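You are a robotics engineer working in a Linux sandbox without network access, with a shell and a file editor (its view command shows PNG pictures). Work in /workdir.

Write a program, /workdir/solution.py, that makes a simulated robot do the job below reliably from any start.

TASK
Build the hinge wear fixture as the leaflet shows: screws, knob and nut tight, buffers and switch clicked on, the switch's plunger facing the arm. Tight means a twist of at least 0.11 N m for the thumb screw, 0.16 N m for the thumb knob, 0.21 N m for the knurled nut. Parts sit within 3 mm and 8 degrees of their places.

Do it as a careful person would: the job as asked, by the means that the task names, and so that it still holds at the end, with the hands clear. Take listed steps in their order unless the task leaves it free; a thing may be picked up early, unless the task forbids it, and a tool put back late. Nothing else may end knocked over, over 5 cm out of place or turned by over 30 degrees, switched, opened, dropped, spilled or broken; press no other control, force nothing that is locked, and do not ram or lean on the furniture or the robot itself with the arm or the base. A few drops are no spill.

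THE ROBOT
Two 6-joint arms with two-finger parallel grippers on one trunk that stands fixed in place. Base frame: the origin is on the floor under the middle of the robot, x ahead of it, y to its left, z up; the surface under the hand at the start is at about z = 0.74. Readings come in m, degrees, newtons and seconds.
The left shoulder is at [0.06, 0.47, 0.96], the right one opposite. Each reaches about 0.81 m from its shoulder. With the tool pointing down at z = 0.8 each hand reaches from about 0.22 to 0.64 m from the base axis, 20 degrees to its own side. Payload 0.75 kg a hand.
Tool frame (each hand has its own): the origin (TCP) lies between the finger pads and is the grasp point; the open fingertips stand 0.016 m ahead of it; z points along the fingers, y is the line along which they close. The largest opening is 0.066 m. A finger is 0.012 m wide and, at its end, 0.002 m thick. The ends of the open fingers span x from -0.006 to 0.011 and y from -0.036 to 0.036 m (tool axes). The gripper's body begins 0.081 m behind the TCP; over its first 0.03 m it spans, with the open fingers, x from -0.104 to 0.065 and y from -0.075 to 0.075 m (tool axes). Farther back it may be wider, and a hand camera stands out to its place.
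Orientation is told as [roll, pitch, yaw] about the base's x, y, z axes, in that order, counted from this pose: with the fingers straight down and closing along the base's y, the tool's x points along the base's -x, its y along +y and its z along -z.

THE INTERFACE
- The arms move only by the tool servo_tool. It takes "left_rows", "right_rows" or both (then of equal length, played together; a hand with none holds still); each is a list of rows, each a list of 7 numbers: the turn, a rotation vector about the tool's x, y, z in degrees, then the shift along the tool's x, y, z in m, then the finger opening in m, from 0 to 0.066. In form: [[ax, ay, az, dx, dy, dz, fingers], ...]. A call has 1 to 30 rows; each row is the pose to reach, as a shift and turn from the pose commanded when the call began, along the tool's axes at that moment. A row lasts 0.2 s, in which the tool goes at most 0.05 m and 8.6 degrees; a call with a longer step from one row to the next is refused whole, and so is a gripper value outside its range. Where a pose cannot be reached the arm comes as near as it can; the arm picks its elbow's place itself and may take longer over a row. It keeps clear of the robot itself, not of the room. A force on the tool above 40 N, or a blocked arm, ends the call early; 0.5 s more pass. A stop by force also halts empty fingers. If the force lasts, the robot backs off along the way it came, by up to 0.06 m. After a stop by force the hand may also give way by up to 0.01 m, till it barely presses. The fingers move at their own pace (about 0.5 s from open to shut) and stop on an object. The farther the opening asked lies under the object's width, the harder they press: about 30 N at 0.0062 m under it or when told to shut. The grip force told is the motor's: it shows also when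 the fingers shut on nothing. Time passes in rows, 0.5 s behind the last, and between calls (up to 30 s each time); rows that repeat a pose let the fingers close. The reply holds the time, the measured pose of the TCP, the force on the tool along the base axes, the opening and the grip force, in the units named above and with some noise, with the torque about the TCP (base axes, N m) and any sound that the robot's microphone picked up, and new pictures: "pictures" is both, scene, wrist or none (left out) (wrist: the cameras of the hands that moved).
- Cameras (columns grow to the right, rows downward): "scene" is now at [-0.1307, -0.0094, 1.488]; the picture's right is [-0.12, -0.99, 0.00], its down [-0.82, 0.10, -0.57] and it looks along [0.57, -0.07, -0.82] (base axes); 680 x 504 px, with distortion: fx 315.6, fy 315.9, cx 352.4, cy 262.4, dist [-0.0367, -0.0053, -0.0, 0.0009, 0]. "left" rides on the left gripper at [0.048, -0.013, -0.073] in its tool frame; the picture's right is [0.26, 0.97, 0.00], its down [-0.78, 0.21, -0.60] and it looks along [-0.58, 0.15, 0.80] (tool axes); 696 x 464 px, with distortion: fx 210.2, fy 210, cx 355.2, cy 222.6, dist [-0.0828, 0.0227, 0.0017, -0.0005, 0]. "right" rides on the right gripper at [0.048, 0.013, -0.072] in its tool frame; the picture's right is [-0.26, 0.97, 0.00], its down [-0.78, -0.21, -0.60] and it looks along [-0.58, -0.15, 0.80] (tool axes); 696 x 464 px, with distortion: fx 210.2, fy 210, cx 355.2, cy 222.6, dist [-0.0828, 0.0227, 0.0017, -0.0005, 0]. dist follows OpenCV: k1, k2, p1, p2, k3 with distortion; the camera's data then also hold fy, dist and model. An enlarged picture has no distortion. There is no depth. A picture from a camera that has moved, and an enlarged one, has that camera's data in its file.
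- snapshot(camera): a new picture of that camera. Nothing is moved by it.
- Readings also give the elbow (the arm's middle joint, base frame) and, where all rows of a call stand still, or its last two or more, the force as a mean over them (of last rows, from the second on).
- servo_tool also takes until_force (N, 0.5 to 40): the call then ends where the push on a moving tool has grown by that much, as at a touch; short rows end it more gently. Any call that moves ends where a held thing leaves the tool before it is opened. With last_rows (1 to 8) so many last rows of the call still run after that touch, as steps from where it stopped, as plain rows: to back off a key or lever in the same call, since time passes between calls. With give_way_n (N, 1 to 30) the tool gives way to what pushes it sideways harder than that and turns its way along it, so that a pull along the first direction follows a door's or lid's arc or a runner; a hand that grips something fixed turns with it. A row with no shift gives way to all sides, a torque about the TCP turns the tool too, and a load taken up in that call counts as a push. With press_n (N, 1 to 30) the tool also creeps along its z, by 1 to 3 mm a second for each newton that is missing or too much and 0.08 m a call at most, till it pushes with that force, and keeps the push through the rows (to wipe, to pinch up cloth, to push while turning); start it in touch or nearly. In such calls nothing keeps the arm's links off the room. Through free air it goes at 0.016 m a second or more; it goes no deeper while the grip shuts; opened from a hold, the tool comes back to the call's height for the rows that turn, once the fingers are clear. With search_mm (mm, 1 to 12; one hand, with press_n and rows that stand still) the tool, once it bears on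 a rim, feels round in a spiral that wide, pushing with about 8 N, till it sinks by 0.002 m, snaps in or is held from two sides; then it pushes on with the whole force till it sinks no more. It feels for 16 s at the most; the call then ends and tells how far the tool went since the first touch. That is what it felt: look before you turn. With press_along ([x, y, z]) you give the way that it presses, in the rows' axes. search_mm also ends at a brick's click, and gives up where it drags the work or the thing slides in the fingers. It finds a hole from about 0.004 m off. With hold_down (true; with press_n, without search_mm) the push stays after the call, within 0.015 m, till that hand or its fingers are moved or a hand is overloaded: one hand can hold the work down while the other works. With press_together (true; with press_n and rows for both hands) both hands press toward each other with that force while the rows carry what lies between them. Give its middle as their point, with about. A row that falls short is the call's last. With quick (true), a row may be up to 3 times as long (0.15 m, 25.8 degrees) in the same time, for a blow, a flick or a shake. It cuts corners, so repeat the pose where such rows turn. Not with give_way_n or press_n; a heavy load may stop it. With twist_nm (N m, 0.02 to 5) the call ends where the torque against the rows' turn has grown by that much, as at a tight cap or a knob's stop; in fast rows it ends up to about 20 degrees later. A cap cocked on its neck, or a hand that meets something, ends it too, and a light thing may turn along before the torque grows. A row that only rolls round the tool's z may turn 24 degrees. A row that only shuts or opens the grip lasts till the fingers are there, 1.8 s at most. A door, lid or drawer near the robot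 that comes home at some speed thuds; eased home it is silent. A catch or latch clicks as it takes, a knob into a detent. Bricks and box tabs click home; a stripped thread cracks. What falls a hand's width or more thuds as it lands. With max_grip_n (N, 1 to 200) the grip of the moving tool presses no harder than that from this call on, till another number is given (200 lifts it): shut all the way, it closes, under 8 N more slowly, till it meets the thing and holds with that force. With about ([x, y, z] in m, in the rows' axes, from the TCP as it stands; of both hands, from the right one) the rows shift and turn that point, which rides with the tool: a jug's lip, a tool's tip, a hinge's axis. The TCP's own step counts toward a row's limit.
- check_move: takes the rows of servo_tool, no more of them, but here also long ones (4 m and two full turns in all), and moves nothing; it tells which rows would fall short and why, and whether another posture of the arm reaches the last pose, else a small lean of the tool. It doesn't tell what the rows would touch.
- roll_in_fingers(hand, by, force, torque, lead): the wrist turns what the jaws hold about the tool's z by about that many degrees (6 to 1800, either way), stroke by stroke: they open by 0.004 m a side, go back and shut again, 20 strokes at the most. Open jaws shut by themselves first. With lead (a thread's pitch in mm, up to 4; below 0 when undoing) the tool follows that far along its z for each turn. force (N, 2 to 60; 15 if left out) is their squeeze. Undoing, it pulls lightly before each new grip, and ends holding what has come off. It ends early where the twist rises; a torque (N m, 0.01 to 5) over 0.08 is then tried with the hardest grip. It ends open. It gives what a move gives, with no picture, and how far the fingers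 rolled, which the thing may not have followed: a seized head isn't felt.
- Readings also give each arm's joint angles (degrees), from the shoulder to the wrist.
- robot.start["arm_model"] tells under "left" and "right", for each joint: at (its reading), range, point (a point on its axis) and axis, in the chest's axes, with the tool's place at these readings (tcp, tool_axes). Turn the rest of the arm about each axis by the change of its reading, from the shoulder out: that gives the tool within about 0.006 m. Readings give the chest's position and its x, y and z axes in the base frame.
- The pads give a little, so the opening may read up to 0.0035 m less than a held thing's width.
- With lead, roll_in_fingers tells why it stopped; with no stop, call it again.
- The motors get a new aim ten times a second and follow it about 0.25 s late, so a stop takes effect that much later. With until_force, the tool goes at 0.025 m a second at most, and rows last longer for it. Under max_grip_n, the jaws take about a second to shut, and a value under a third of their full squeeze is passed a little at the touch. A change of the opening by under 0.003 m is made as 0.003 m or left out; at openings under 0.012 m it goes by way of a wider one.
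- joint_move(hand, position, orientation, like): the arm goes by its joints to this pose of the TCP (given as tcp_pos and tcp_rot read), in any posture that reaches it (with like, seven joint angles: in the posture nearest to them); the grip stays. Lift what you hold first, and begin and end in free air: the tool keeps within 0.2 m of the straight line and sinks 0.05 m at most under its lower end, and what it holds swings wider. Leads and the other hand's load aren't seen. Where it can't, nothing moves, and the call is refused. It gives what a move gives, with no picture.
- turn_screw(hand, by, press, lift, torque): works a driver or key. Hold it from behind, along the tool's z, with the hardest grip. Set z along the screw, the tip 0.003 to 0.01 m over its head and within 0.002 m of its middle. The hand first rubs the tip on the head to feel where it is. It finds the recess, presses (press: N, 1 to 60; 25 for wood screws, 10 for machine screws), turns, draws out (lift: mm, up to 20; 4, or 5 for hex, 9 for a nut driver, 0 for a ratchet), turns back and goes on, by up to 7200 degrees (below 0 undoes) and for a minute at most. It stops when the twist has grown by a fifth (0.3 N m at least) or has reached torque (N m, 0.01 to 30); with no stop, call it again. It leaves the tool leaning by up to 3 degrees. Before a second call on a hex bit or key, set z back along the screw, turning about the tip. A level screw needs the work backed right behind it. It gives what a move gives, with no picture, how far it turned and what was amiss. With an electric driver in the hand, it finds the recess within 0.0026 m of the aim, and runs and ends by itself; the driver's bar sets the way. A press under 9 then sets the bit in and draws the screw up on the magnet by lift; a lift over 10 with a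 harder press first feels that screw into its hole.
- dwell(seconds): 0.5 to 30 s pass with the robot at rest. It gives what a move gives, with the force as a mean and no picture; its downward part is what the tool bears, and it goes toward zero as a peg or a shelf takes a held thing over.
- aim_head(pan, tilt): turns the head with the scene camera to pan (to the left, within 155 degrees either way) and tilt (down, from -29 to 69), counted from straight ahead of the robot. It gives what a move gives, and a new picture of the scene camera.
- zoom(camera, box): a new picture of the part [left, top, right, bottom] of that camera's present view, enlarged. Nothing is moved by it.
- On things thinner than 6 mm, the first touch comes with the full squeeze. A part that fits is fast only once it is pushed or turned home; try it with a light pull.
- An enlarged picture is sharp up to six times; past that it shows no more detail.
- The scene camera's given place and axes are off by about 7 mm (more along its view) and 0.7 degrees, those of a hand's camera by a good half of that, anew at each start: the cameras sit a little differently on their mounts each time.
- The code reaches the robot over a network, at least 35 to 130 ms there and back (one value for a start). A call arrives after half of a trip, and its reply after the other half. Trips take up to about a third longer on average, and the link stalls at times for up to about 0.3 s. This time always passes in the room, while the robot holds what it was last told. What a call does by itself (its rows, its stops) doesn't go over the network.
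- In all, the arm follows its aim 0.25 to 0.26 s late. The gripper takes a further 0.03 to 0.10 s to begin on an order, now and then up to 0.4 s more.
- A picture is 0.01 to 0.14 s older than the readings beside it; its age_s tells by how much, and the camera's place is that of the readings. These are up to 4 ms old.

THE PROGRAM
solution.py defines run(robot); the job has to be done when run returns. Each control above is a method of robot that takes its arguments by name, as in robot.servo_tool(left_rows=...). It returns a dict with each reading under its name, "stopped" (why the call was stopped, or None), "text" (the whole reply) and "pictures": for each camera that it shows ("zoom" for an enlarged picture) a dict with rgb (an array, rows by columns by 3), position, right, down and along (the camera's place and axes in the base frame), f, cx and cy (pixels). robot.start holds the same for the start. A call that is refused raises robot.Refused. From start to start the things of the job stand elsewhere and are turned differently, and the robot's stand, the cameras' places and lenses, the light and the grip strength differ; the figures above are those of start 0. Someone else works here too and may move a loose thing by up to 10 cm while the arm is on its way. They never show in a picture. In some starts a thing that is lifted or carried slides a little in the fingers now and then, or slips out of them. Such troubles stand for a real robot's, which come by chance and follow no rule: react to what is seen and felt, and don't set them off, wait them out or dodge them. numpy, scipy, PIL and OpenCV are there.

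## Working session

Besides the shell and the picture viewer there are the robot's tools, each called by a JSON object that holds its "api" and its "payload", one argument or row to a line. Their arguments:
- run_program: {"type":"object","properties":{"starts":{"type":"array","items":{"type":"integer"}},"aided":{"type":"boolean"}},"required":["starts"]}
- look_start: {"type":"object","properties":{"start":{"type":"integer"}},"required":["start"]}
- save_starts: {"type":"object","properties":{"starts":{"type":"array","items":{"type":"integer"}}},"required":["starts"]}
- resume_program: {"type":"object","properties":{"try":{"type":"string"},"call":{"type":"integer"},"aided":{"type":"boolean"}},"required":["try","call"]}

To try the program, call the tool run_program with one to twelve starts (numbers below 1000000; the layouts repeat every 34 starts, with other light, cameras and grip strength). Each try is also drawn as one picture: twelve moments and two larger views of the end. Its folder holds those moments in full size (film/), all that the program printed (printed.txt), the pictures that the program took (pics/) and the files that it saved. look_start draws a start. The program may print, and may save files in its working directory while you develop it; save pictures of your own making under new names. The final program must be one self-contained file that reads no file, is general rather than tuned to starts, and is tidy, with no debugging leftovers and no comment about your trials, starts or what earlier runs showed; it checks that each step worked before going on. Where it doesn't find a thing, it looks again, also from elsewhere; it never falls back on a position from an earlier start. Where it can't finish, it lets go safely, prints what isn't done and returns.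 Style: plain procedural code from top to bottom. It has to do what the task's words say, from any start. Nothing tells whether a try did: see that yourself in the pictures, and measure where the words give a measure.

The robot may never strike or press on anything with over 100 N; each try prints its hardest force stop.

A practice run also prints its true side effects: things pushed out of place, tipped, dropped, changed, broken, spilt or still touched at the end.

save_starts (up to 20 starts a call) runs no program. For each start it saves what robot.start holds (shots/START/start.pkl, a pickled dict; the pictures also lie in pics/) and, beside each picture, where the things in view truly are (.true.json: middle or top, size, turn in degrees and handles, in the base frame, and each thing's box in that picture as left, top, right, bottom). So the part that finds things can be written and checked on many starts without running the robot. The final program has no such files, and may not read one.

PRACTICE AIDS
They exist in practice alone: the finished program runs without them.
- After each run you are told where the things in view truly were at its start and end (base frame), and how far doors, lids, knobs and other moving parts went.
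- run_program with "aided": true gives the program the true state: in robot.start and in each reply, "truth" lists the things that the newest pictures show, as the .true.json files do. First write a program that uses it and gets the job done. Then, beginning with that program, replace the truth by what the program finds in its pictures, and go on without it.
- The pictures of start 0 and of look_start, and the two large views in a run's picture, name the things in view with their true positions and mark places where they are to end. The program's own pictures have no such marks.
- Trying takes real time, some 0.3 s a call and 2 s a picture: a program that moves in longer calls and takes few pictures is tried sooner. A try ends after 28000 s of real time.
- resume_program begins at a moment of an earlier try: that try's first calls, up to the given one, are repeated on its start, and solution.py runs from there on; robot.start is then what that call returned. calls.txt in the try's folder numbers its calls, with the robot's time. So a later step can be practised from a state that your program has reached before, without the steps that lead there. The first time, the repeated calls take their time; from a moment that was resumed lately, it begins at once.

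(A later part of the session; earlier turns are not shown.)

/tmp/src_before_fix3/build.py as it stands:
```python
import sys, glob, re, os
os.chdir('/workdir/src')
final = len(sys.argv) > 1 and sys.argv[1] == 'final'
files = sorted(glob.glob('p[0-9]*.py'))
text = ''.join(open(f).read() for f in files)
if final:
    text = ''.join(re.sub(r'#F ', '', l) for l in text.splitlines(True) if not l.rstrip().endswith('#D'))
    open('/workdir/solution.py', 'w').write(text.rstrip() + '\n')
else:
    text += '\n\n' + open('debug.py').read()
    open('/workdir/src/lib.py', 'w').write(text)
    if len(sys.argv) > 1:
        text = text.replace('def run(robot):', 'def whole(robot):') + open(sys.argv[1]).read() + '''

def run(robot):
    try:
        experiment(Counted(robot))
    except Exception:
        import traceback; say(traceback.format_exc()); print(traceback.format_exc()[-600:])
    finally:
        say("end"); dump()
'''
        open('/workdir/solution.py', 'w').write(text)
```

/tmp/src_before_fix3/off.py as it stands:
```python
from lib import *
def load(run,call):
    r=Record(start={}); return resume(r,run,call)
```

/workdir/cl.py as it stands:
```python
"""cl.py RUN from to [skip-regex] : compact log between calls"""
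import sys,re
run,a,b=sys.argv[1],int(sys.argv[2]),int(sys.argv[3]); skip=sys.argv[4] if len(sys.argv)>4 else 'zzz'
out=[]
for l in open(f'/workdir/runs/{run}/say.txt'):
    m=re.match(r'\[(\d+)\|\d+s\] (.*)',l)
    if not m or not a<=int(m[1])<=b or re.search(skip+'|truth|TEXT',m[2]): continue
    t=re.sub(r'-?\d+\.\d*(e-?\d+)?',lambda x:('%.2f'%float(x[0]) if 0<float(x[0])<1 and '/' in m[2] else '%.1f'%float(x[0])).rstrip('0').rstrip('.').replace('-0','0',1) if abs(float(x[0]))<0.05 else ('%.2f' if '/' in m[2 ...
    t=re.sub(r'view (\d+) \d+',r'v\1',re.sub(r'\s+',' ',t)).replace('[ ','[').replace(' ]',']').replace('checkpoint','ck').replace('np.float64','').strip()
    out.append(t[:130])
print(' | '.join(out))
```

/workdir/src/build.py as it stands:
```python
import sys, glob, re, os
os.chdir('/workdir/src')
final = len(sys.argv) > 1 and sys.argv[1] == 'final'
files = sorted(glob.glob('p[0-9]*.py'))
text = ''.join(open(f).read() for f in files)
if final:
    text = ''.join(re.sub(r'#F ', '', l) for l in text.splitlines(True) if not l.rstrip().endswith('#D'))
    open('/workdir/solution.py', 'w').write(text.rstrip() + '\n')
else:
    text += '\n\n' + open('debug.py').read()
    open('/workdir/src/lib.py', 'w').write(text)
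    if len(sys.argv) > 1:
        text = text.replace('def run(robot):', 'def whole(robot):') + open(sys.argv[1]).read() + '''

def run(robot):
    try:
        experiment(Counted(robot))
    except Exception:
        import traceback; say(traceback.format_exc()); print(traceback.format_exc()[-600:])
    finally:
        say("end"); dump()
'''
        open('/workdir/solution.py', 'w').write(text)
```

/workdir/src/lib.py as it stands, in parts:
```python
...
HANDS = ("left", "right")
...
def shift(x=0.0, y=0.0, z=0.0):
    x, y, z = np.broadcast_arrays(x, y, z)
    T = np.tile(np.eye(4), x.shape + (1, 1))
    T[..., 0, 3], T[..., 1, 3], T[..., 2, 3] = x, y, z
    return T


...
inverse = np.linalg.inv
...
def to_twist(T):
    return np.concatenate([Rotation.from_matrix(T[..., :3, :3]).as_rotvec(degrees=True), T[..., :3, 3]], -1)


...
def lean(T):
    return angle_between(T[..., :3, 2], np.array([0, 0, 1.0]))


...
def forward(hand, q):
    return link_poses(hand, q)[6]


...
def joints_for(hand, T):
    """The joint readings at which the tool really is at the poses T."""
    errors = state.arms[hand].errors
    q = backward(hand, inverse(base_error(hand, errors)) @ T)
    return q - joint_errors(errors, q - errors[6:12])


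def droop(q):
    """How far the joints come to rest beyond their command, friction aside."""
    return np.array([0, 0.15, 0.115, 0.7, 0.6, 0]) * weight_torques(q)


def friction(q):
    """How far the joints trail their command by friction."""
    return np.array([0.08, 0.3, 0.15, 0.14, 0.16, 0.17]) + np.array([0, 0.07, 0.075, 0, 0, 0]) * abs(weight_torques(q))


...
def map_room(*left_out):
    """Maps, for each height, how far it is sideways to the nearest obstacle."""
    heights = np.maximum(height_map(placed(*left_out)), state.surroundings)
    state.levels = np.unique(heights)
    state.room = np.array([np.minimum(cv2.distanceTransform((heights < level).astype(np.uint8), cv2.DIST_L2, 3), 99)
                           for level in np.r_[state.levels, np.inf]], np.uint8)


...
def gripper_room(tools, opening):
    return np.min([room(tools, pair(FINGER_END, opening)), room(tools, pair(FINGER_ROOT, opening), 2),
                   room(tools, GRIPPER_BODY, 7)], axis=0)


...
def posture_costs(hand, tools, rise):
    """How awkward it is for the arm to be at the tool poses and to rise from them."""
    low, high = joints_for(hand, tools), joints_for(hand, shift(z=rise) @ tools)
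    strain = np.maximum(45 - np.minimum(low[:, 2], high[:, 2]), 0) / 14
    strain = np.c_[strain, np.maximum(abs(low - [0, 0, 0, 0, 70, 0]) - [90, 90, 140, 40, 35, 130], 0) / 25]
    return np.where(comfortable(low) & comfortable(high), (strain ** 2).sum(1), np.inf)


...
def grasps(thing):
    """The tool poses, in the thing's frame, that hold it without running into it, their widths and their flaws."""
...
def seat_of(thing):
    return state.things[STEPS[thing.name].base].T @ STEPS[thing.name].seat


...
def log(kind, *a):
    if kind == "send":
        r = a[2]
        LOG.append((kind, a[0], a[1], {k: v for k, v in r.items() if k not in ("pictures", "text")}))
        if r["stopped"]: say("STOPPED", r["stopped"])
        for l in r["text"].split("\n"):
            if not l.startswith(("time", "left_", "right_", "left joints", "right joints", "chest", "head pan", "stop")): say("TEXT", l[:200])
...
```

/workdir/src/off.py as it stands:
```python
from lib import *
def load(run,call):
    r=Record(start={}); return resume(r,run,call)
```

View /tmp/a.png

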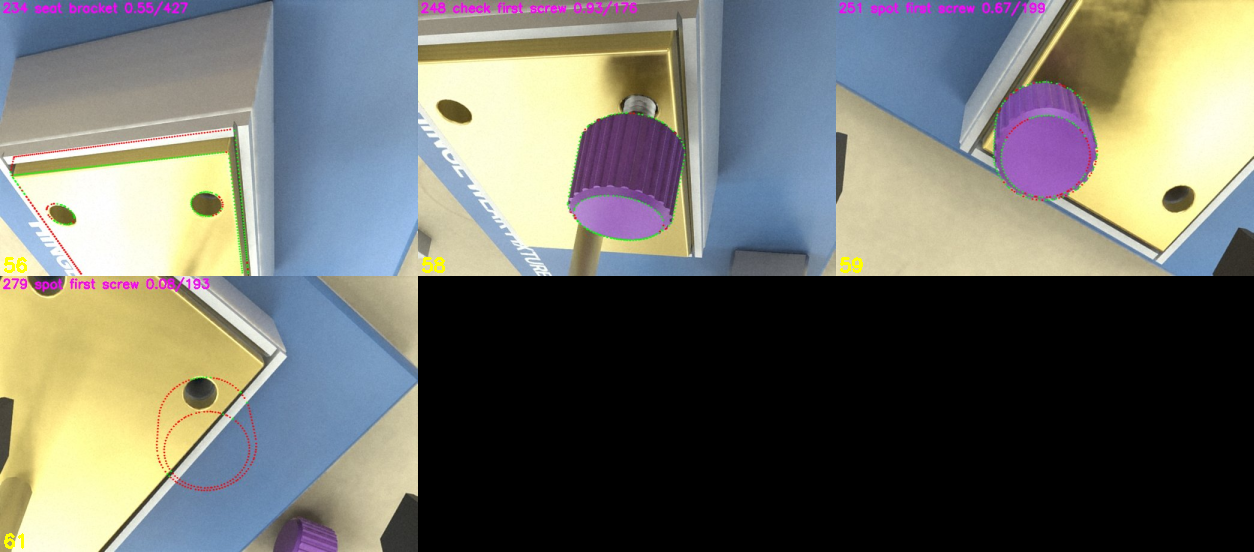

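View /tmp/m.png

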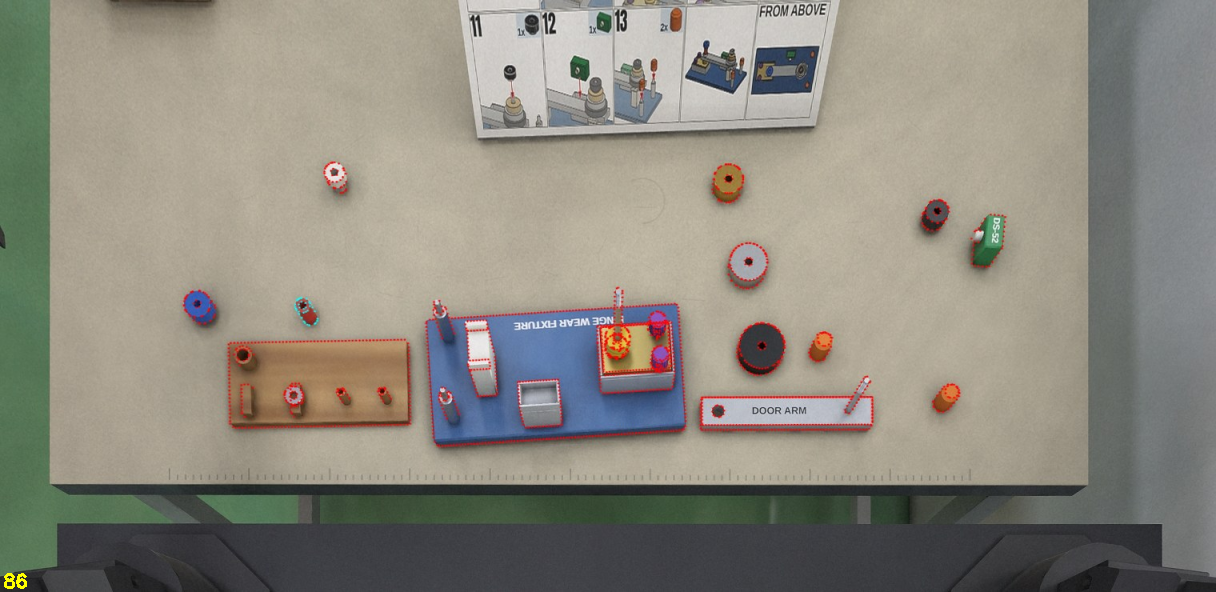

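```bash
cd /workdir; sed -n '249,270p' runs/037_start15/calls.txt | cut -c1-200; cat > /tmp/l.py <<'E'
import sys,pickle,numpy as np
sys.path.insert(0,'/workdir/src')
from lib import *
run,a,b=sys.argv[1],float(sys.argv[2]),float(sys.argv[3])
L=pickle.load(open(f'/workdir/runs/{run}/log.pkl','rb'))
for e in L:
    if e[0]=='send' and a<=e[3]['time']<=b:
        for h,(c,q) in e[1].items():
            r=e[3]; print(r['time'],h[0],'cmd-q',(c-q).round(1),'q6',q[5].round(1),'tcp',(forward(h,q)[:3,3]).round(1),'gap',round(r[h+'_finger_gap']*1000,1),r[h+'_finger_force'],r[h+'_force'],r[h+'_wrist_torque'],(r['stopped'] or '')[:20])
E
cp /tmp/l.py lt.py; grep -n "TEXT" runs/037_start15/say.txt | tail -8
```

```text
249 505.8 s servo_tool
250 509.8 s servo_tool
251 509.9 s zoom
252 511.6 s servo_tool
253 513.5 s servo_tool
254 514.7 s servo_tool
255 516.1 s servo_tool
256 517.4 s servo_tool
257 518.6 s servo_tool
258 520.0 s servo_tool
259 522.0 s servo_tool
260 523.0 s servo_tool
261 524.5 s servo_tool
262 528.5 s servo_tool
263 530.9 s servo_tool
264 532.4 s servo_tool
265 533.4 s servo_tool
266 534.8 s servo_tool
267 536.9 s servo_tool
268 542.4 s servo_tool
269 543.5 s aim_head
270 543.6 s zoom
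```

```bash
cd /workdir; python lt.py 037_start15 505 543; cat runs/037_start15/printed.txt | tail -30
```

```text
505.8 l cmd-q [-0.2 -0.  -1.7  0.1  0.7  0.9] q6 -63.0 tcp [446.1  68.4 144.6] gap 66.1 0.0 [-11.2, 9.8, 1.0] [-0.15, -0.12, 0.07] 
509.8 l cmd-q [-0.1 -0.2 -0.8 -0.2 -0.2  1.3] q6 -151.1 tcp [450.6  70.7 102.2] gap 66.1 0.1 [-10.9, 11.5, 0.6] [-0.2, -0.16, 0.02] 
511.6 l cmd-q [-0.1  0.1 -0.9 -0.2  0.3  1.8] q6 -151.5 tcp [450.2  70.   92.6] gap 31.9 0.0 [1.2, -1.5, 3.7] [0.18, 0.16, 0.03] 
513.5 l cmd-q [-0.1 -0.4 -0.8 -0.1 -0.   1.4] q6 -151.4 tcp [448.6  71.   88. ] gap 26.0 0.0 [-9.9, 10.2, 1.0] [-0.16, -0.18, -0.01] 
514.7 l cmd-q [-0.1 -0.2 -0.6  0.  -0.   1.4] q6 -151.1 tcp [451.4  68.2  77.1] gap 26.0 0.1 [1.8, -1.4, 3.6] [0.16, 0.17, 0.04] 
516.1 l cmd-q [-0.1  0.2 -1.2  0.   0.8  1.4] q6 -151.1 tcp [450.1  69.4  68.7] gap 26.0 0.0 [1.6, -1.8, 3.2] [0.16, 0.17, 0.02] 
517.4 l cmd-q [-0.2 -0.2 -1.9 -0.   0.6  1.4] q6 -151.1 tcp [449.5  70.1  72.8] gap 26.0 0.1 [-9.1, 9.4, 0.7] [-0.19, -0.17, 0.02] 
518.6 l cmd-q [-0.2 -0.3 -1.4 -0.   0.7  1.1] q6 -150.8 tcp [452.   67.5  67.3] gap 26.0 0.1 [4.5, -5.2, 1.4] [0.11, 0.14, 0.02] 
520.0 l cmd-q [-0.2 -2.2 -1.4 -0.   0.4  1.1] q6 -150.9 tcp [450.   69.4  74.8] gap 26.0 0.1 [0.6, -0.2, -5.5] [-0.22, -0.12, 0.0] 
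522.0 l cmd-q [-0.1 -0.  -1.5 -0.1  0.5  1.2] q6 -150.9 tcp [450.8  67.6  70.2] gap 26.0 0.1 [-7.5, 7.8, 1.8] [-0.22, -0.11, -0.01] 
523.0 l cmd-q [-0.  -1.4 -1.4 -0.1  0.8  1. ] q6 -151.9 tcp [449.4  69.3  65.3] gap 26.0 0.1 [11.8, -11.7, -2.2] [0.11, 0.22, 0.0] 
524.5 l cmd-q [-0.  -1.4 -1.4 -0.1  0.9  1.4] q6 -152.3 tcp [449.7  69.6  65.5] gap 17.4 33.1 [6.9, -6.8, -0.9] [-0.05, 0.03, -0.01] 
528.5 l cmd-q [-0.1 -1.2 -1.1 -0.2  0.6  1.5] q6 -67.5 tcp [451.4  69.7  68.2] gap 17.4 33.4 [1.5, -0.6, -3.8] [-0.04, -0.04, 0.03] 
530.9 l cmd-q [-0.1 -1.2 -1.2 -0.1  0.6  0.8] q6 -150.8 tcp [451.   69.7  68. ] gap 26.6 0.0 [2.5, -1.6, -2.6] [-0.11, -0.22, -0.01] 
532.4 l cmd-q [-0.2 -1.2 -1.5 -0.1  1.   1.4] q6 -151.4 tcp [450.9  69.9  66.8] gap 0.0 22.9 [10.1, -10.2, -1.8] [0.11, 0.19, 0.0] 
533.4 l cmd-q [ 0.  -1.4 -1.3 -0.1  0.8  1.2] q6 -152.6 tcp [449.6  71.5  62.3] gap 0.0 22.4 [8.9, -9.1, -3.4] [0.06, 0.15, 0.0] 
534.8 l cmd-q [ 0.  -1.4 -1.3 -0.1  0.8  1.2] q6 -152.6 tcp [449.7  71.5  62.5] gap 10.1 0.0 [3.7, -4.6, -2.4] [-0.04, 0.04, 0.02] 
536.9 l cmd-q [ 0.  -1.7 -1.8 -0.   0.5  1.1] q6 -153.7 tcp [448.   73.2 100.3] gap 10.1 0.0 [0.8, -1.1, -6.8] [-0.22, -0.13, 0.0] 
542.4 l cmd-q [ 0.6  1.5 -2.1 -0.1 -0.4  1.9] q6 5.4 tcp [286.9 496.1 308.7] gap 10.1 0.1 [6.4, 0.8, 2.5] [0.03, 0.05, 0.04] 
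Setback: the bracket does not sit on its seat
Setback: the fingers miss the first screw
Setback: the first screw is not where it was
Setback: the first screw is not where it was
Setback: the first screw is not where it was
Not done: first screw, second screw, thrust washer, bearing, door arm, bush, sleeve, top washer, knob, black disc, silver disc, gold disc, nut, switch, first buffer, second buffer
```

```bash
cd /workdir; cat > /tmp/l2.py <<'E'
import sys,pickle,numpy as np
sys.path.insert(0,'/workdir/src')
from lib import *
run,a,b=sys.argv[1],float(sys.argv[2]),float(sys.argv[3])
L=pickle.load(open(f'/workdir/runs/{run}/log.pkl','rb'))
for e in L:
    if e[0]=='send' and a<=e[3]['time']<=b:
        for h,(c,q) in e[1].items():
            r=e[3]; print(r['time'],h[0],'cmd',c.round(2),'q',q.round(2),'droop',droop(q)[1:3].round(2),'fr',friction(q)[1:3].round(2),'z',forward(h,q)[2,3].round(1))
E
python /tmp/l2.py 037_start15 509 536
```

```text
509.8 l cmd [ -45.95   46.78   57.52    0.51   71.92 -149.84] q [ -45.87   47.01   58.3     0.72   72.14 -151.1 ] droop [1.36 0.43] fr [0.93 0.43] z 102.2
511.6 l cmd [ -46.03   47.49   58.57    0.38   70.43 -149.71] q [ -45.92   47.42   59.47    0.63   70.16 -151.53] droop [1.36 0.42] fr [0.93 0.43] z 92.6
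513.5 l cmd [ -46.03   47.49   58.57    0.38   70.43 -150.  ] q [ -45.92   47.91   59.42    0.5    70.44 -151.45] droop [1.36 0.42] fr [0.93 0.42] z 88.0
514.7 l cmd [ -46.01   48.76   58.99    0.51   68.29 -149.7 ] q [ -45.91   48.97   59.6     0.48   68.33 -151.11] droop [1.37 0.42] fr [0.94 0.42] z 77.1
516.1 l cmd [ -46.04   49.33   59.74    0.53   67.42 -149.7 ] q [ -45.93   49.14   60.97    0.5    66.65 -151.13] droop [1.36 0.41] fr [0.94 0.42] z 68.7
517.4 l cmd [ -46.09   48.93   58.26    0.5    68.78 -149.73] q [ -45.93   49.13   60.13    0.52   68.18 -151.12] droop [1.37 0.42] fr [0.94 0.42] z 72.8
518.6 l cmd [ -46.09   49.5    58.56    0.48   67.58 -149.73] q [ -45.92   49.8    59.97    0.49   66.86 -150.82] droop [1.37 0.42] fr [0.94 0.42] z 67.3
520.0 l cmd [ -46.14   46.84   58.55    0.52   68.7  -149.77] q [ -45.94   49.01   59.97    0.52   68.27 -150.88] droop [1.37 0.42] fr [0.94 0.42] z 74.8
522.0 l cmd [ -46.14   49.29   58.85    0.48   67.51 -149.77] q [ -46.02   49.32   60.32    0.54   67.   -150.93] droop [1.37 0.42] fr [0.94 0.42] z 70.2
523.0 l cmd [ -46.02   47.95   59.9     0.54   66.97 -150.93] q [ -46.02   49.34   61.27    0.6    66.15 -151.94] droop [1.36 0.41] fr [0.94 0.42] z 65.3
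524.5 l cmd [ -46.02   47.95   59.9     0.54   66.97 -150.93] q [ -46.     49.3    61.31    0.67   66.12 -152.35] droop [1.36 0.41] fr [0.94 0.42] z 65.5
528.5 l cmd [-46.02  47.95  59.9    0.54  66.97 -65.93] q [-45.88  49.18  61.     0.74  66.37 -67.45] droop [1.36 0.42] fr [0.94 0.42] z 68.2
530.9 l cmd [ -46.02   47.95   59.9     0.54   66.97 -150.  ] q [ -45.88   49.16   61.06    0.63   66.36 -150.83] droop [1.36 0.41] fr [0.94 0.42] z 68.0
532.4 l cmd [ -46.02   47.95   59.9     0.54   66.97 -150.  ] q [ -45.87   49.15   61.36    0.63   65.99 -151.43] droop [1.36 0.41] fr [0.94 0.42] z 66.8
533.4 l cmd [ -45.87   47.78   60.94    0.63   65.97 -151.43] q [ -45.88   49.15   62.25    0.7    65.2  -152.6 ] droop [1.36 0.41] fr [0.93 0.42] z 62.3
534.8 l cmd [ -45.87   47.78   60.94    0.63   65.97 -151.43] q [ -45.88   49.14   62.24    0.74   65.21 -152.61] droop [1.36 0.41] fr [0.93 0.42] z 62.5
```

```bash
cd /workdir; cat > /tmp/l3.py <<'E'
import sys,pickle,numpy as np
sys.path.insert(0,'/workdir/src')
from lib import *
for run in sys.argv[1:]:
  L=pickle.load(open(f'/workdir/runs/{run}/log.pkl','rb'))
  for hand in HANDS:
    rows=[(e[3]['time'],*(e[1][hand][0]-e[1][hand][1]+droop(e[1][hand][1]))) for e in L if e[0]=='send' and hand in e[1] and abs(e[3][hand+'_finger_force'])<5]
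    rows=np.array(rows)
    print(run,hand,len(rows))
    n=max(len(rows)//8,6)
    for k in range(0,len(rows),n): print('  ',int(rows[k,0]),np.median(rows[k:k+n,1:],0).round(1))
E
python /tmp/l3.py 037_start15 037_start12
```

```text
037_start15 left 91
   5 [-0.   0.1 -0.1 -0.   0.  -0.2]
   82 [ 0.2  1.1 -1.  -0.2  0.3  1.5]
   307 [ 0.2 -0.3 -0.8 -0.1  0.2  1.5]
   361 [-0.   0.1  0.1 -0.  -0.5  1.2]
   440 [-0.3  1.3 -3.1  1.3  1.4 -0.6]
   462 [-0.1  1.2 -1.8  0.6  1.3 -0.2]
   516 [-0.1  1.1 -1.  -0.1  0.6  1.2]
   578 [ 0.  -0.  -0.3 -0.   0.2  1.4]
   670 [ 0.1 -0.  -1.6 -0.1  0.2  1.2]
037_start15 right 20
   8 [-0.1  0.1  0.  -0.2 -0.3 -0.2]
   115 [ 0.1  0.   0.1 -0.2  0.1  0.2]
   144 [-0.   0.7 -0.1  0.1 -0.1  0.1]
   233 [-0.2 -0.7 -0.1 -0.1  0.4 -0. ]
037_start12 left 79
   4 [ 0.  -0.2  0.1 -0.1 -0.1  0. ]
   77 [ 0.   0.5 -0.  -0.1  0.  -0. ]
   289 [ 0.   0.   0.3  0.1 -0.1 -0.3]
   374 [-0.   0.6  0.2  0.  -0.3 -0.2]
   404 [ 0.   0.4  0.  -0.3 -0.2  0.1]
   715 [ 0.1 -0.   0.6 -0.  -0.2  0.1]
   1203 [-0.  -0.1  0.3 -0.1  0.  -0.2]
   1291 [ 0.2  0.3  0.4  0.2  0.1 -0.1]
   1347 [ 0.  -0.2  0.4 -0.3  0.2  0. ]
037_start12 right 261
   8 [-0.   0.8  0.2  0.1 -0.2 -0. ]
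   467 [ 0.1  0.1  0.   0.  -0.1 -0.2]
   670 [-0.2  1.1 -1.1  0.1  0.5  0.1]
   788 [-0.1  0.5 -1.   0.1  0.3  0.1]
   861 [-0.1  0.8 -0.9  0.1  0.3  0. ]
   958 [-0.2  1.1 -1.2  0.1  0.5  0.1]
   1018 [-0.1  0.7 -1.1  0.   0.5 -0. ]
   1107 [-0.1  0.4 -1.   0.1  0.5  0.1]
   1176 [-0.  -0.3 -0.3  0.1  0.2  0.1]
```

```bash
cd /workdir; cat > /tmp/l4.py <<'E'
import sys,pickle,numpy as np
sys.path.insert(0,'/workdir/src')
from lib import *
run,a,b=sys.argv[1],float(sys.argv[2]),float(sys.argv[3])
L=pickle.load(open(f'/workdir/runs/{run}/log.pkl','rb'))
for e in L:
    if e[0]=='send' and a<=e[3]['time']<=b:
        for h,(c,q) in e[1].items():
            r=e[3]; print(r['time'],h[0],'res',(c-q+droop(q)).round(1),'q',q.round(0),'tw',to_twist(inverse(forward(h,c+droop(q)))@forward(h,q)).round(1),r['stopped'])
E
python /tmp/l4.py 037_start15 0 112; grep -c TEXT runs/037_start15/say.txt; head -40 runs/037_start15/calls.txt | tr '\n' ';'
```

```text
5.1 l res [-0.1 -0.2  0.   0.1 -0.2 -0.3] q [  7. -23. 115.   0.  88.   8.] tw [0.2 0.4 0.2 0.3 0.  0.7] None
8.9 r res [-0.3 -0.5  0.5  0.1 -0.5 -0.2] q [ -7. -22. 114.   0.  88.  -7.] tw [ 0.   0.4 -0.1 -1.   1.  -0.7] None
39.8 l res [-0.   0.1 -0.3 -0.2 -0.  -0.1] q [  7. -23. 115.   0.  88.   7.] tw [-0.1  0.2  0.1  1.5  0.4  1.1] None
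41.4 r res [-0.2 -0.2  0.2 -0.  -0.3 -0.1] q [ -7. -23. 115.   0.  88.  -7.] tw [-0.1  0.3 -0.  -0.1  0.9 -0.2] None
46.4 l res [-0.3  0.9 -1.   0.4  0.3 -0.4] q [-61.  26.  76.  20.  54.   3.] tw [ 0.2 -0.2 -0.   2.7  1.9 -3. ] None
53.3 l res [ 0.1 -0.7  0.3 -0.  -0.1 -0.4] q [ -34.   10.   98.  -35.   49. -126.] tw [-0.2 -0.4  0.4 -1.1 -0.8  3.7] None
55.3 l res [ 0.2 -0.6  0.4 -0.1 -0.1 -0.2] q [ -29.    7.  102.  -46.   48. -152.] tw [-0.  -0.4  0.3 -0.2 -0.4  3.5] None
61.1 l res [-0.   1.1 -0.9  0.   0.4  0.5] q [ -88.   34.   66.   46.   80. -139.] tw [ 0.4  0.4 -0.7 -4.1 -1.2 -3.8] None
63.0 l res [-0.1 -0.7  0.4  0.2 -0.2 -0.2] q [ -80.    5.  110.   51.   46. -128.] tw [-0.5 -0.   0.1  1.5  0.5  3. ] None
66.4 l res [-0.2  0.7 -0.1 -0.1  0.2 -0.3] q [ -57.   48.   30.    8.   88. -119.] tw [ 0.7  0.2 -0.  -2.7 -3.  -6. ] None
71.6 l res [ 0.3 -0.8  0.4 -0.6  0.2  0.9] q [-50.  -8. 126.  -6.  17.   7.] tw [ 0.1  0.3 -0.2  0.1 -1.7  3.9] None
75.4 l res [ 0.1  0.6 -0.2 -0.1  0.   0.2] q [-25.   8. 103. -49.  49. 125.] tw [-0.2 -0.   0.1 -2.4  0.1 -2.4] None
79.1 l res [ 0.1  1.  -0.4  0.1  0.3  0.3] q [-54.  53.  33.   0.  79. 133.] tw [-0.7  0.5 -0.3  0.9  2.7 -8.1] None
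82.1 l res [-0.  -0.5 -0.4  0.2  0.6  0.7] q [-86.  39.  54.  45.  83. 137.] tw [-0.2 -0.2 -0.1 -2.7  4.7  5. ] None
84.0 l res [ 0.2 -0.7  0.7  0.1 -0.6 -0. ] q [-79.   9. 102.  48.  49. 147.] tw [ 0.1 -0.5  0.1  0.6  2.2  1.9] None
90.9 l res [ 0.1 -0.5  0.5 -0.   0.2 -0.4] q [-15. -15. 111.  12.  78.  42.] tw [-0.1 -0.1  0.5 -2.9  1.9  0.2] None
93.7 l res [ 0.2 -0.4  0.3  0.2  0.2 -0.5] q [  7. -22. 114.  -0.  88.   7.] tw [ 0.1 -0.1  0.6 -2.6 -1.1  0.1] None
97.8 r res [ 0.2  0.5  0.  -0.5 -0.3  0.6] q [ 59.   9. 102. -24.  47.   4.] tw [-0.2 -0.   0.   0.4 -1.6 -3. ] None
104.7 r res [ 0.1  1.  -0.3 -0.4 -0.  -0.3] q [  95.   30.   91.  -55.   80. -132.] tw [ 0.4 -0.1  0.9 -0.5  4.8 -2.6] None
106.1 r res [ 0.   0.7  0.  -0.3 -0.1 -0.1] q [  99.   32.   90.  -59.   83. -146.] tw [ 0.4  0.1  0.8 -0.4  3.8 -2.5] None
109.3 r res [-0.3 -0.4 -0.1  0.5 -0.3 -0.4] q [  83.   -6.  121.  -51.   53. -137.] tw [-0.4 -0.1 -0.5 -1.1 -1.5  1. ] None
0
1 0.9 s joint_move;2 5.1 s servo_tool;3 6.1 s joint_move;4 8.9 s servo_tool;5 10.1 s aim_head;6 10.2 s zoom;7 10.4 s zoom;8 10.6 s zoom;9 10.8 s zoom;10 10.9 s zoom;11 11.1 s zoom;12 11.2 s zoom;13 11.4 s zoom;14 39.8 s servo_tool;15 39.9 s zoom;16 41.4 s servo_tool;17 41.5 s zoom;18 46.4 s servo_tool;19 46.5 s zoom;20 53.3 s servo_tool;21 55.3 s servo_tool;22 55.5 s zoom;23 61.1 s servo_tool;24 61.2 s zoom;25 63.0 s servo_tool;26 63.2 s zoom;27 66.4 s servo_tool;28 66.5 s zoom;29 71.6 s servo_tool;30 71.8 s zoom;31 75.4 s servo_tool;32 75.5 s zoom;33 79.1 s servo_tool;34 79.2 s zoom;35 82.1 s servo_tool;36 82.2 s zoom;37 84.0 s servo_tool;38 84.1 s zoom;39 90.9 s servo_tool;40 93.7 s servo_tool;
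```

```bash
cd /workdir; python /tmp/l4.py 037_start15 170 345 | grep ' l ' | cut -c1-150
```

```text
195.6 l res [-0.1  0.8  0.1  0.1 -0.2  0.1] q [-49.  50.  52.   1.  75.  41.] tw [-0.3 -0.5 -0.3 -0.4  1.9 -8.1] None
198.3 l res [-0.1  1.4 -0.4 -0.2  0.4 -0.1] q [-50.  52.  56.   1.  70.  41.] tw [ -1.1  -0.9   0.1  -1.7   3.3 -12. ] None
199.5 l res [-0.4  1.1 -0.1  0.1 -0.3 -0.3] q [-49.  53.  55.   0.  69.  41.] tw [ -0.4  -0.5  -0.1   1.    3.8 -10. ] None
200.9 l res [-0.4 -1.1  0.6  0.1 -0.2 -0.1] q [-49.  53.  55.   1.  70.  41.] tw [ 0.5  0.6 -0.4  3.7  2.1  8.2] None
203.0 l res [-0.5  1.2  0.4  0.1 -0.1  0.1] q [-49.  53.  56.   0.  68.  41.] tw [ -0.9  -1.1  -0.7  -0.7   7.2 -13.2] None
204.6 l res [-0.4 -0.9 -0.5 -0.1  0.2 -0.2] q [-50.  53.  55.   1.  69.  41.] tw [ 0.7  1.1 -0.1  6.9 -0.3 11.7] None
206.8 l res [-0.5  1.2  0.2 -0.2  0.  -0.1] q [-49.  53.  56.   0.  68.  41.] tw [ -1.1  -1.   -0.3  -0.1   7.7 -13.3] None
208.4 l res [-0.4 -0.6 -0.5 -0.   0.2 -0.4] q [-50.  52.  55.   0.  69.  41.] tw [0.6 0.8 0.  5.7 0.  9. ] None
210.7 l res [-0.5  1.3  0.4 -0.   0.1 -0.1] q [-49.  53.  55.   0.  68.  41.] tw [ -1.2  -1.3  -0.5  -1.3   8.4 -14.5] None
212.1 l res [-0.4 -0.8  0.1 -0.2  0.3  0.3] q [-50.  52.  56.   1.  69.  41.] tw [ 0.1  0.4 -0.5  3.5  2.6  6.8] None
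214.1 l res [-0.6  1.2  0.   0.2  0.1  0.1] q [-49.  53.  56.   0.  68.  41.] tw [ -0.7  -1.1  -0.8   0.4   6.6 -11.5] None
216.7 l res [-0.3  1.3 -0.2  0.2  0.  -1. ] q [-49.  53.  55.   0.  68.  42.] tw [ -0.7  -0.9   0.6  -0.6   4.5 -12. ] None
218.2 l res [-0.5  1.1  1.  -0.1  0.2 -0.1] q [-49.  53.  56.   0.  68.  41.] tw [ -1.6  -1.7  -0.3  -3.9   9.8 -15.7] None
219.6 l res [-3.3  1.   1.2 -1.1  0.5 -0.9] q [-50.  51.  59.  -0.  66.  41.] tw [ -2.6  -1.4  -1.9  14.4  33.5 -16.3] None
221.0 l res [-3.5  0.8  1.6 -1.1  0.3 -0.9] q [-50.  50.  61.  -0.  65.  41.] tw [ -2.6  -1.3  -2.1  15.2  36.2 -16.1] None
222.4 l res [-3.9  0.9  1.5 -1.5  0.6 -0.6] q [-51.  49.  64.  -0.  64.  40.] tw [ -3.1  -1.5  -2.7  16.8  40.4 -17.1] None
223.9 l res [-4.6  1.1  1.5 -1.5  0.5 -0.6] q [-51.  48.  66.  -0.  63.  39.] tw [ -3.2  -1.6  -3.3  20.   45.5 -19.2] None
225.3 l res [-5.   2.2  1.1 -1.9  0.7 -0.7] q [-51.  48.  66.  -0.  63.  39.] tw [ -4.   -2.1  -3.4  21.6  49.8 -27.9] None
227.1 l res [-0.1  0.2 -0.   0.  -0.2  0. ] q [-51.  48.  66.  -0.  63.  39.] tw [ 0.1  0.1 -0.2  0.9  0.2 -1.3] None
231.8 l res [-0.  -0.9 -0.5  0.1  0.4 -0.2] q [-51.  45.  64.  -0.  68.  39.] tw [ 0.7  0.7  0.1  3.1 -2.2 11. ] None
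238.8 l res [ 0.4 -0.2  0.4 -0.  -0.1  0.1] q [  7. -22. 114.   0.  88.   7.] tw [-0.  -0.1  0.4 -1.7 -1.6 -1.3] None
282.1 l res [ 0.   0.9 -0.6  0.  -0.2  0.2] q [-34.   3.  97.   2.  56. 131.] tw [-0.1  0.1 -0.2 -1.6 -1.7 -4.1] None
285.1 l res [ 0.3  0.9 -0.4 -1.4 -0.2  2.7] q [-50.  13.  90.   4.  43. 175.] tw [ 0.8  0.4 -1.5  0.5 -0.6 -6. ] None
295.4 l res [ 0.3  1.1 -0.9 -0.2  0.3  1.4] q [-41.  28.  83.   2.  58.  20.] tw [-0.3 -0.4 -1.   0.5 -2.5 -5.8] None
298.6 l res [ 0.3  1.2 -1.1 -0.3  0.3  1.5] q [-38.  34.  80.   1.  63. -42.] tw [ 0.1 -0.4 -1.1  3.3  0.4 -4.7] None
300.7 l res [ 0.2  1.6 -1.  -0.2  0.6  1.7] q [-38.  35.  82.   1.  59. -42.] tw [ 0.7 -1.1 -1.4  0.4 -1.  -9.4] None
302.2 l res [ 0.2  1.3 -1.1 -0.2 -0.2  1.5] q [-38.  37.  82.   1.  59. -42.] tw [-0.1 -0.1 -1.3  3.4  1.5 -6. ] None
304.0 l res [ 0.1  1.5 -1.4 -0.2  0.4  1.8] q [-37.  38.  83.   1.  56. -42.] tw [ 0.2 -0.5 -1.5  2.5  1.3 -6.8] None
305.0 l res [ 0.2  1.1 -1.5 -0.3  0.7  1.7] q [-37.  38.  82.   1.  57. -42.] tw [ 0.1 -0.4 -1.3  3.1  1.6 -2.9] None
306.3 l res [ 0.2  1.4 -1.2 -0.3 -0.1  1.7] q [-38.  39.  82.   1.  57. -42.] tw [-0.1 -0.2 -1.3  3.3  1.7 -6.4] None
307.5 l res [ 0.2 -0.3 -1.3 -0.1  0.3  1.6] q [-38.  38.  82.   1.  58. -42.] tw [-0.8  0.9 -1.3  7.   3.5  7.8] None
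309.1 l res [ 0.2  1.4 -1.  -0.1  0.4  1.6] q [-37.  39.  82.   1.  56. -42.] tw [ 0.5 -0.7 -1.3  1.3 -0.7 -8. ] None
310.5 l res [ 0.2 -0.1 -0.8 -0.   0.2  1.4] q [-37.  38.  82.   1.  58. -42.] tw [-0.5  0.5 -1.2  4.8  1.7  4.7] None
312.6 l res [ 0.2  1.6 -1.3 -0.1  0.6  1.8] q [-37.  38.  82.   1.  56. -42.] tw [ 0.5 -0.7 -1.6  2.  -0.1 -7.9] None
314.0 l res [ 0.2  1.6 -1.4 -0.1  0.6  1.3] q [-37.  38.  82.   1.  56. -42.] tw [ 0.5 -0.6 -1.   2.1  0.  -7.6] None
315.9 l res [ 0.  -0.6 -1.4 -0.1  0.2  1.2] q [-37.  35.  82.   1.  61. -43.] tw [-1.3  1.3 -1.1  7.2  6.1 11.5] None
320.1 l res [ 0.1  0.7 -0.5 -0.3  0.1  1.2] q [ -48.   43.   60.    1.   74. -122.] tw [ 0.4 -0.1 -1.  -0.2  0.9 -4.2] None
321.4 l res [ 0.3  1.1 -0.1 -0.2 -0.   1.5] q [ -48.   43.   62.    1.   72. -122.] tw [  0.9   0.4  -1.2   2.5  -0.5 -10.2] None
323.6 l res [-0.1  1.2 -1.4 -0.2  0.6  1.2] q [ -51.   51.   48.    1.   78. -125.] tw [ 0.4  0.  -1.3 -2.6  0.  -4.7] None
324.8 l res [-0.1  1.  -0.4 -0.1 -0.1  1.3] q [ -51.   51.   48.    1.   77. -124.] tw [ 0.5  0.1 -1.4 -1.2 -1.  -7.4] None
326.2 l res [-0.2 -1.2 -0.3 -0.1 -0.3  1.3] q [ -51.   51.   47.    1.   78. -124.] tw [-1.4 -1.1 -1.4 -4.6  3.5 13.2] None
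328.5 l res [-0.2  0.9 -0.2  0.   0.2  1.3] q [ -51.   51.   49.    1.   77. -124.] tw [ 0.8  0.5 -1.5 -0.5 -2.6 -8. ] None
330.1 l res [-0.1 -0.1 -0.8 -0.1  0.2  1.6] q [ -51.   51.   47.    1.   78. -125.] tw [-0.6 -0.5 -1.7 -3.1  1.9  4.9] None
331.9 l res [-0.   1.  -0.6 -0.1  0.2  1.5] q [ -51.   51.   49.    1.   77. -125.] tw [ 0.5  0.2 -1.6 -0.6 -0.7 -6.7] None
333.4 l res [ 0.1  1.1 -1.6 -0.1  0.6  1.7] q [ -51.   51.   47.    1.   79. -125.] tw [ 0.2 -0.  -1.6 -0.6  2.5 -3. ] None
334.6 l res [ 0.2  1.  -0.5 -0.3 -0.1  1.8] q [ -51.   52.   47.    1.   78. -125.] tw [ 0.5 -0.  -1.5  0.5  0.6 -7.6] None
336.0 l res [ 0.  -1.1 -0.2 -0.2  0.3  1.6] q [ -51.   51.   47.    1.   78. -125.] tw [-0.7 -0.7 -1.5 -1.4  1.9 11.5] None
338.2 l res [-0.1  0.5  0.2 -0.1 -0.2  1.3] q [ -51.   52.   48.    1.   78. -124.] tw [ 0.5  0.2 -1.3 -0.2 -1.7 -5.7] None
339.5 l res [ 0.  -0.5  0.5 -0.  -0.5  1.3] q [ -51.   52.   48.    1.   77. -124.] tw [-0.4 -0.3 -1.3 -0.2  0.4  2.1] None
340.5 l res [ 0.  -0.  -0.  -0.   0.   0.6] q [ -51.   52.   48.    1.   77. -125.] tw [ 0.  -0.  -0.6  0.1  0.   0.1] None
341.9 l res [ 0.   0.  -0.  -0.   0.   0.8] q [ -51.   52.   48.    1.   77. -125.] tw [ 0.  -0.  -0.8  0.1  0.1 -0. ] None
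344.1 l res [-0.  -0.4 -1.2 -0.1  0.5  1. ] q [ -51.   50.   42.    1.   85. -126.] tw [-0.8 -0.7 -1.  -2.6  2.8 10.4] None
```

```bash
cd /workdir/src; python build.py; cat > t.py <<'E'
from off import *
th=load('037_start12',747)
t=th['door arm']; map_room(t)
choices,widths,flaws=grasps(t)
print(len(choices), [(round(float(180-lean(c)))) for c in choices], flaws)
seat=shift(z=3)@seat_of(t)
for name,T,op,rise in (('first',t.T,44,45),('last',seat,40,79)):
    tools=T@choices
    print(name,to_twist(T))
    for h in HANDS:
        print(h,posture_costs(h,tools,rise).round(1)); print(joints_for(h,tools).round())
    print(gripper_room(tools,op))
E
python t.py
```

```text
20 [170, 160, 150, 140, 50, 40, 30, 20, 10, 0, 10, 120, 130, 140, 150, 160, 170, 180, 15, 15] [0.   0.   0.   0.   0.09 0.28 0.56 0.35 0.13 0.02 0.   0.01 0.09 0.28 0.56 0.35 0.13 0.02 0.23 0.  ]
first [   0.     -0.    -89.82  359.94 -135.47    0.  ]
left [inf inf inf inf inf inf inf inf inf inf inf inf inf inf inf inf inf inf inf inf]
[[nan nan nan nan nan nan]
 [nan nan nan nan nan nan]
 [nan nan nan nan nan nan]
 [nan nan nan nan nan nan]
 [nan nan nan nan nan nan]
 [nan nan nan nan nan nan]
 [nan nan nan nan nan nan]
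 [nan nan nan nan nan nan]
 [nan nan nan nan nan nan]
 [nan nan nan nan nan nan]
 [nan nan nan nan nan nan]
 [nan nan nan nan nan nan]
 [nan nan nan nan nan nan]
 [nan nan nan nan nan nan]
 [nan nan nan nan nan nan]
 [nan nan nan nan nan nan]
 [nan nan nan nan nan nan]
 [nan nan nan nan nan nan]
 [nan nan nan nan nan nan]
 [nan nan nan nan nan nan]]
right [inf inf inf inf  0.  0.  0.  0.  0.  0.  0. inf inf inf inf inf inf inf  0.  0.]
[[  43.  110.   40. -162.  157. -117.]
 [  46.  113.   29. -148.  155. -109.]
 [  nan   nan   nan   nan   nan   nan]
 [  nan   nan   nan   nan   nan   nan]
 [  54.   56.   75.  -28.   94.  -27.]
 [  52.   49.   83.  -24.   83.  -28.]
 [  50.   43.   91.  -21.   72.  -30.]
 [  47.   38.   98.  -16.   61.  -34.]
 [  44.   33.  105.  -10.   51.  -41.]
 [  40.   30.  111.   -0.   41.  -51.]
 [  35.   28.  116.   16.   33.  -69.]
 [  12.   81.   98.  102.  122. -180.]
 [  16.   87.   91.  107.  131. -178.]
 [  20.   92.   83.  114.  140. -174.]
 [  25.   97.   75.  125.  148. -167.]
 [  30.  101.   67.  140.  154. -157.]
 [  35.  104.   58.  159.  157. -144.]
 [  39.  107.   50. -180.  158. -129.]
 [  45.   36.  102.  -13.   56.  -37.]
 [  33.   27.  119.   27.   30.  -81.]]
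[-7. -7. -7. -7. -7. -7. -7. 16. 30. 30. 33. -7. -7. -7. -7. -7. -7. -7. 30. 33.]
last [ -0.03  -0.07  93.84 410.09  -9.76  66.26]
left [inf inf inf inf inf inf inf 0.8 0.  0.  0.  inf inf inf inf inf inf inf 0.  0. ]
[[  nan   nan   nan   nan   nan   nan]
 [  nan   nan   nan   nan   nan   nan]
 [  nan   nan   nan   nan   nan   nan]
 [  nan   nan   nan   nan   nan   nan]
 [  nan   nan   nan   nan   nan   nan]
 [  nan   nan   nan   nan   nan   nan]
 [  nan   nan   nan   nan   nan   nan]
 [ -54.   58.   43.   12.   97.   34.]
 [ -52.   49.   59.    8.   82.   35.]
 [ -49.   42.   71.    2.   68.   38.]
 [ -47.   37.   81.   -6.   56.   45.]
 [ -32.   71.   92. -130.  110.  167.]
 [ -35.   77.   84. -136.  118.  165.]
 [ -37.   84.   74. -143.  124.  161.]
 [ -40.   90.   63. -151.  128.  157.]
 [ -43.   97.   49. -161.  130.  151.]
 [ -46.  108.   25. -170.  126.  146.]
 [  nan   nan   nan   nan   nan   nan]
 [ -53.   53.   51.   10.   89.   34.]
 [ -45.   35.   86.  -11.   50.   50.]]
right [inf inf inf inf 0.9 0.  0.  inf inf inf inf inf inf inf inf inf inf inf inf inf]
[[ nan  nan  nan  nan  nan  nan]
 [ nan  nan  nan  nan  nan  nan]
 [ nan  nan  nan  nan  nan  nan]
 [ nan  nan  nan  nan  nan  nan]
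 [ 48.  51.  70.  63.  40.  88.]
 [ 50.  52.  63.  41.  44. 109.]
 [ 52.  55.  52.  25.  54. 125.]
 [ 54.  63.  34.  13.  70. 136.]
 [ nan  nan  nan  nan  nan  nan]
 [ nan  nan  nan  nan  nan  nan]
 [ nan  nan  nan  nan  nan  nan]
 [ nan  nan  nan  nan  nan  nan]
 [ nan  nan  nan  nan  nan  nan]
 [ nan  nan  nan  nan  nan  nan]
 [ nan  nan  nan  nan  nan  nan]
 [ nan  nan  nan  nan  nan  nan]
 [ nan  nan  nan  nan  nan  nan]
 [ nan  nan  nan  nan  nan  nan]
 [ nan  nan  nan  nan  nan  nan]
 [ nan  nan  nan  nan  nan  nan]]
[-7. -7. -7. -7. -7. -4. -2. 31. 50. 50. 51. -7. -7. -7. -7. -7. -7. -7. 45. 52.]
```

```bash
cd /workdir; python cl.py 037_start12 338 420 'v[0-9]'; echo; python cl.py 037_start10 690 745 'zzz'; echo;  python cl.py 037_start14 925 975 zzz
```

```text
slipped? 0.8 0.8 | v60 hold second screw 0.80/162 | hold gap 17.6 turn [0 0 0] shift [0 -0.1 0] | v61 seat fixture 0.94/129 | fixture [-0.3 0.8 -0.2] [-0.2 0.1 0.3] | v62 seat bracket 0.78/321 | base [-1.0 0.8 0.5] strain 1.9 | settle [1.0 0.4 1.5] | settle [0.9 0.1 2.3] | settle [0.2 0.2 1.1] | STOPPED stopped in row 3 (left hand): the force on the tool passed its limit at 40 N (the readings are from after the stop); the c | down 7 [-1.7 -0.4 6.8] [-0.2, 1.7, -1.0] | down 1.5 [-1.0 -0.8 5.6] [-9.0, 19.0, 8.4] | ck on second screw 351 | v63 seat fixture 0.97/99 | fixture [-0.3 0.3 0.3] [0 0 0.1] | v64 check second screw 0.89/246 | check second screw [-0.2 0 0 -0.7 -0.6 4.7] | ck put second screw 356 | tighten right -115 -30 | v65 spot second screw 0.64/197 | spot [1.0 -1.2 0.7] [0 -0.1 0] at [437.3 -54.9 52.5] 0 | at [-2.2 1.8 21.5] | settle [-2.6 0.4 -0.7] | settle [0.2 1.5 1.3] | settle [-1.0 -0.4 -0.1] | settle [0.5 0.6 1.5] | settle [-0.6 -0.7 -1.1] | stroke 0 0.05 17.60 [-0.08, -0.23, 0.05] | at [-2.3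 -1.7 -1.9] | settle [-0.8 0.8 1.7] | settle [-0.8 0.6 -0.9] | settle [0.5 0.9 1.3] | settle [0.5 -0.1 0.8] | stroke 85 0.05 17.20 [0.18, -0.05, 0] | at [-1.3 -1.5 -1.6] | settle [-1.7 -2.0 -1.2] | settle [0.4 1.0 1.0] | settle [0.9 1.4 1.3] | settle [-2.6 -2.1 -3.6] | settle [-0.6 0.1 0.1] | stroke 170 0.06 17.20 [-0.06, 0.15, 0] | at [-3.8 -1.3 -3.0] | settle [-0.4 -0.4 0.1] | stroke 255 0 17.60 [-0.05, 0.31, 0] | at [-1.7 -1.5 -0.1] | stroke 340 0 17.60 [0.23, -0.20, 0] | at [-2.8 -2.0 -0.3] | settle [-0.7 0.4 1.1] | settle [-0.7 -0.7 -0.5] | settle [-0.3 -0.5 1.1] | stroke 425 0 17.60 [0.20, -0.23, 0.05]

stir [-2.1 -0.5] [24.1, 23.2, -7.9] | stir [-0.3 0.7] [-16.4, -15.3, 5.6] | stir [-1.6 0.4] [16.8, 15.0, -7.1] | v108 seat fixture 0.97/351 | fixture [-0.5 -1.1 0.3] [0.1 0.1 0.3] | v109 check bush 0.94/128 | check bush [-1.0 -0.6 0 -0.2 -0.1 7.5] | v110 spot bush 0.91/196 | spot [1.2 1.3 0.3] [-0.2 -0.2 0] at [455.6 55.5 81.7] 0 | settle [-1.0 0.2 -2.4] | settle [-0.5 0.5 -1.8] | settle [-0.7 1.2 -3.4] | settle [0.7 -1.4 6.0] | settle [0.6 0.2 1.8] | press 4 [0.1 0.2 -0.1] [-7.4, 8.6, 5.7] False | press 8 [0.2 0.7 -0.3] [5.9, -6.6, 14.8] False | press 12 [0.1 0.8 -2.3] [7.9, -7.7, 15.8] False | press 16 [0.2 0.7 -2.5] [-6.7, 8.5, 18.9] False | press 20 [0 0.9 -3.3] [6.4, -5.5, 22.4] False | press 24 [0.2 1.0 -6.5] [9.2, -9.2, 26.6] False | press 28 [0.6 1.7 -7.1] [4.7, -5.1, 32.4] False | STOPPED stopped in row 3 (left hand): the force on the tool passed its limit at 40 N (the readings are from after the stop); the c | v111 seat fixture 0.98/241 | fixture [0.9 0.8 -0.2] [0 -0.1 -0.3] | v112 check bush 0.97/163 | check bush [0.2 0.2 0 -0.7 0.1 -0.6] | ck mounted bush 725 | route sleeve left final tilt 0 0 grip [0 0 10.0] costs [0 1.4 0] | v113 spot sleeve 1.00/210 |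 spot [-0.4 0.8 -0.1] [0 0 0] at [364.8 177.2 9.8] 0 | v114 spot sleeve 0.99/270 | spot [0.3 0.1 0.1] [0 0 0] at [365.1 177.2 10.0] 0 | settle [-0.5 -0.8 0.1] | v115 hold sleeve 0.92/191 | hold gap 16.8 turn [0 0 -0.1] shift [0.4 0.1 0.2] | ck fetched sleeve 735 | lookout 20 14 from vertical 16.0 cost 4.4 | v116 hold sleeve 0.95/191 | hold gap 16.8 turn [0 0 -0.1] shift [0 0 0] | v117 seat fixture 0.98/368 | fixture [-0.5 0.2 0.4] [0 0 0.1] | v118 seat bracket 0.82/370 | base [-0.2 0.7 2.5] strain 2.3 | settle [-0.2 0.7 -2.5] | settle [-0.6 1.2 -2.2]

settle [2.0 -0.4 4.1] | settle [0.8 0.5 0.5] | settle [0.2 0.2 1.1] | stroke 1200 0 30.90 [-0.30, -0.25, 0.06] | at [1.9 -0.2 0.9] | stroke 1500 0 30.90 [0.21, 0.30, 0] | at [1.4 1.0 0.7] | stroke 1800 0 30.70 [-0.08, 0.18, 0.05] | at [1.4 -0.2 2.6] | settle [0.6 0.8 -0.9] | settle [-0.1 1.5 -1.2] | settle [0.7 0.3 -1.4] | settle [1.4 -0.8 4.7] | settle [0.8 0.1 7.4] | SETBACK the fingers miss the knob | ck setback 954 | view 137 table; missing [] weak [] odd [] | goal [0 0 90.0 400.0 80.0 0] 0.1 now [0 0 93.8 407.3 79.3 0] 0.6 | tighten left -150 150 | v138 spot knob 0.88/327 | spot [0 0.1 -6.8] [0.1 -0.1 0] at [412.5 5.2 115.7] 0 | at [0.8 -1.4 25.8] | settle [1.1 -1.3 4.2] | settle [-0.1 0.3 -0.1]
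```

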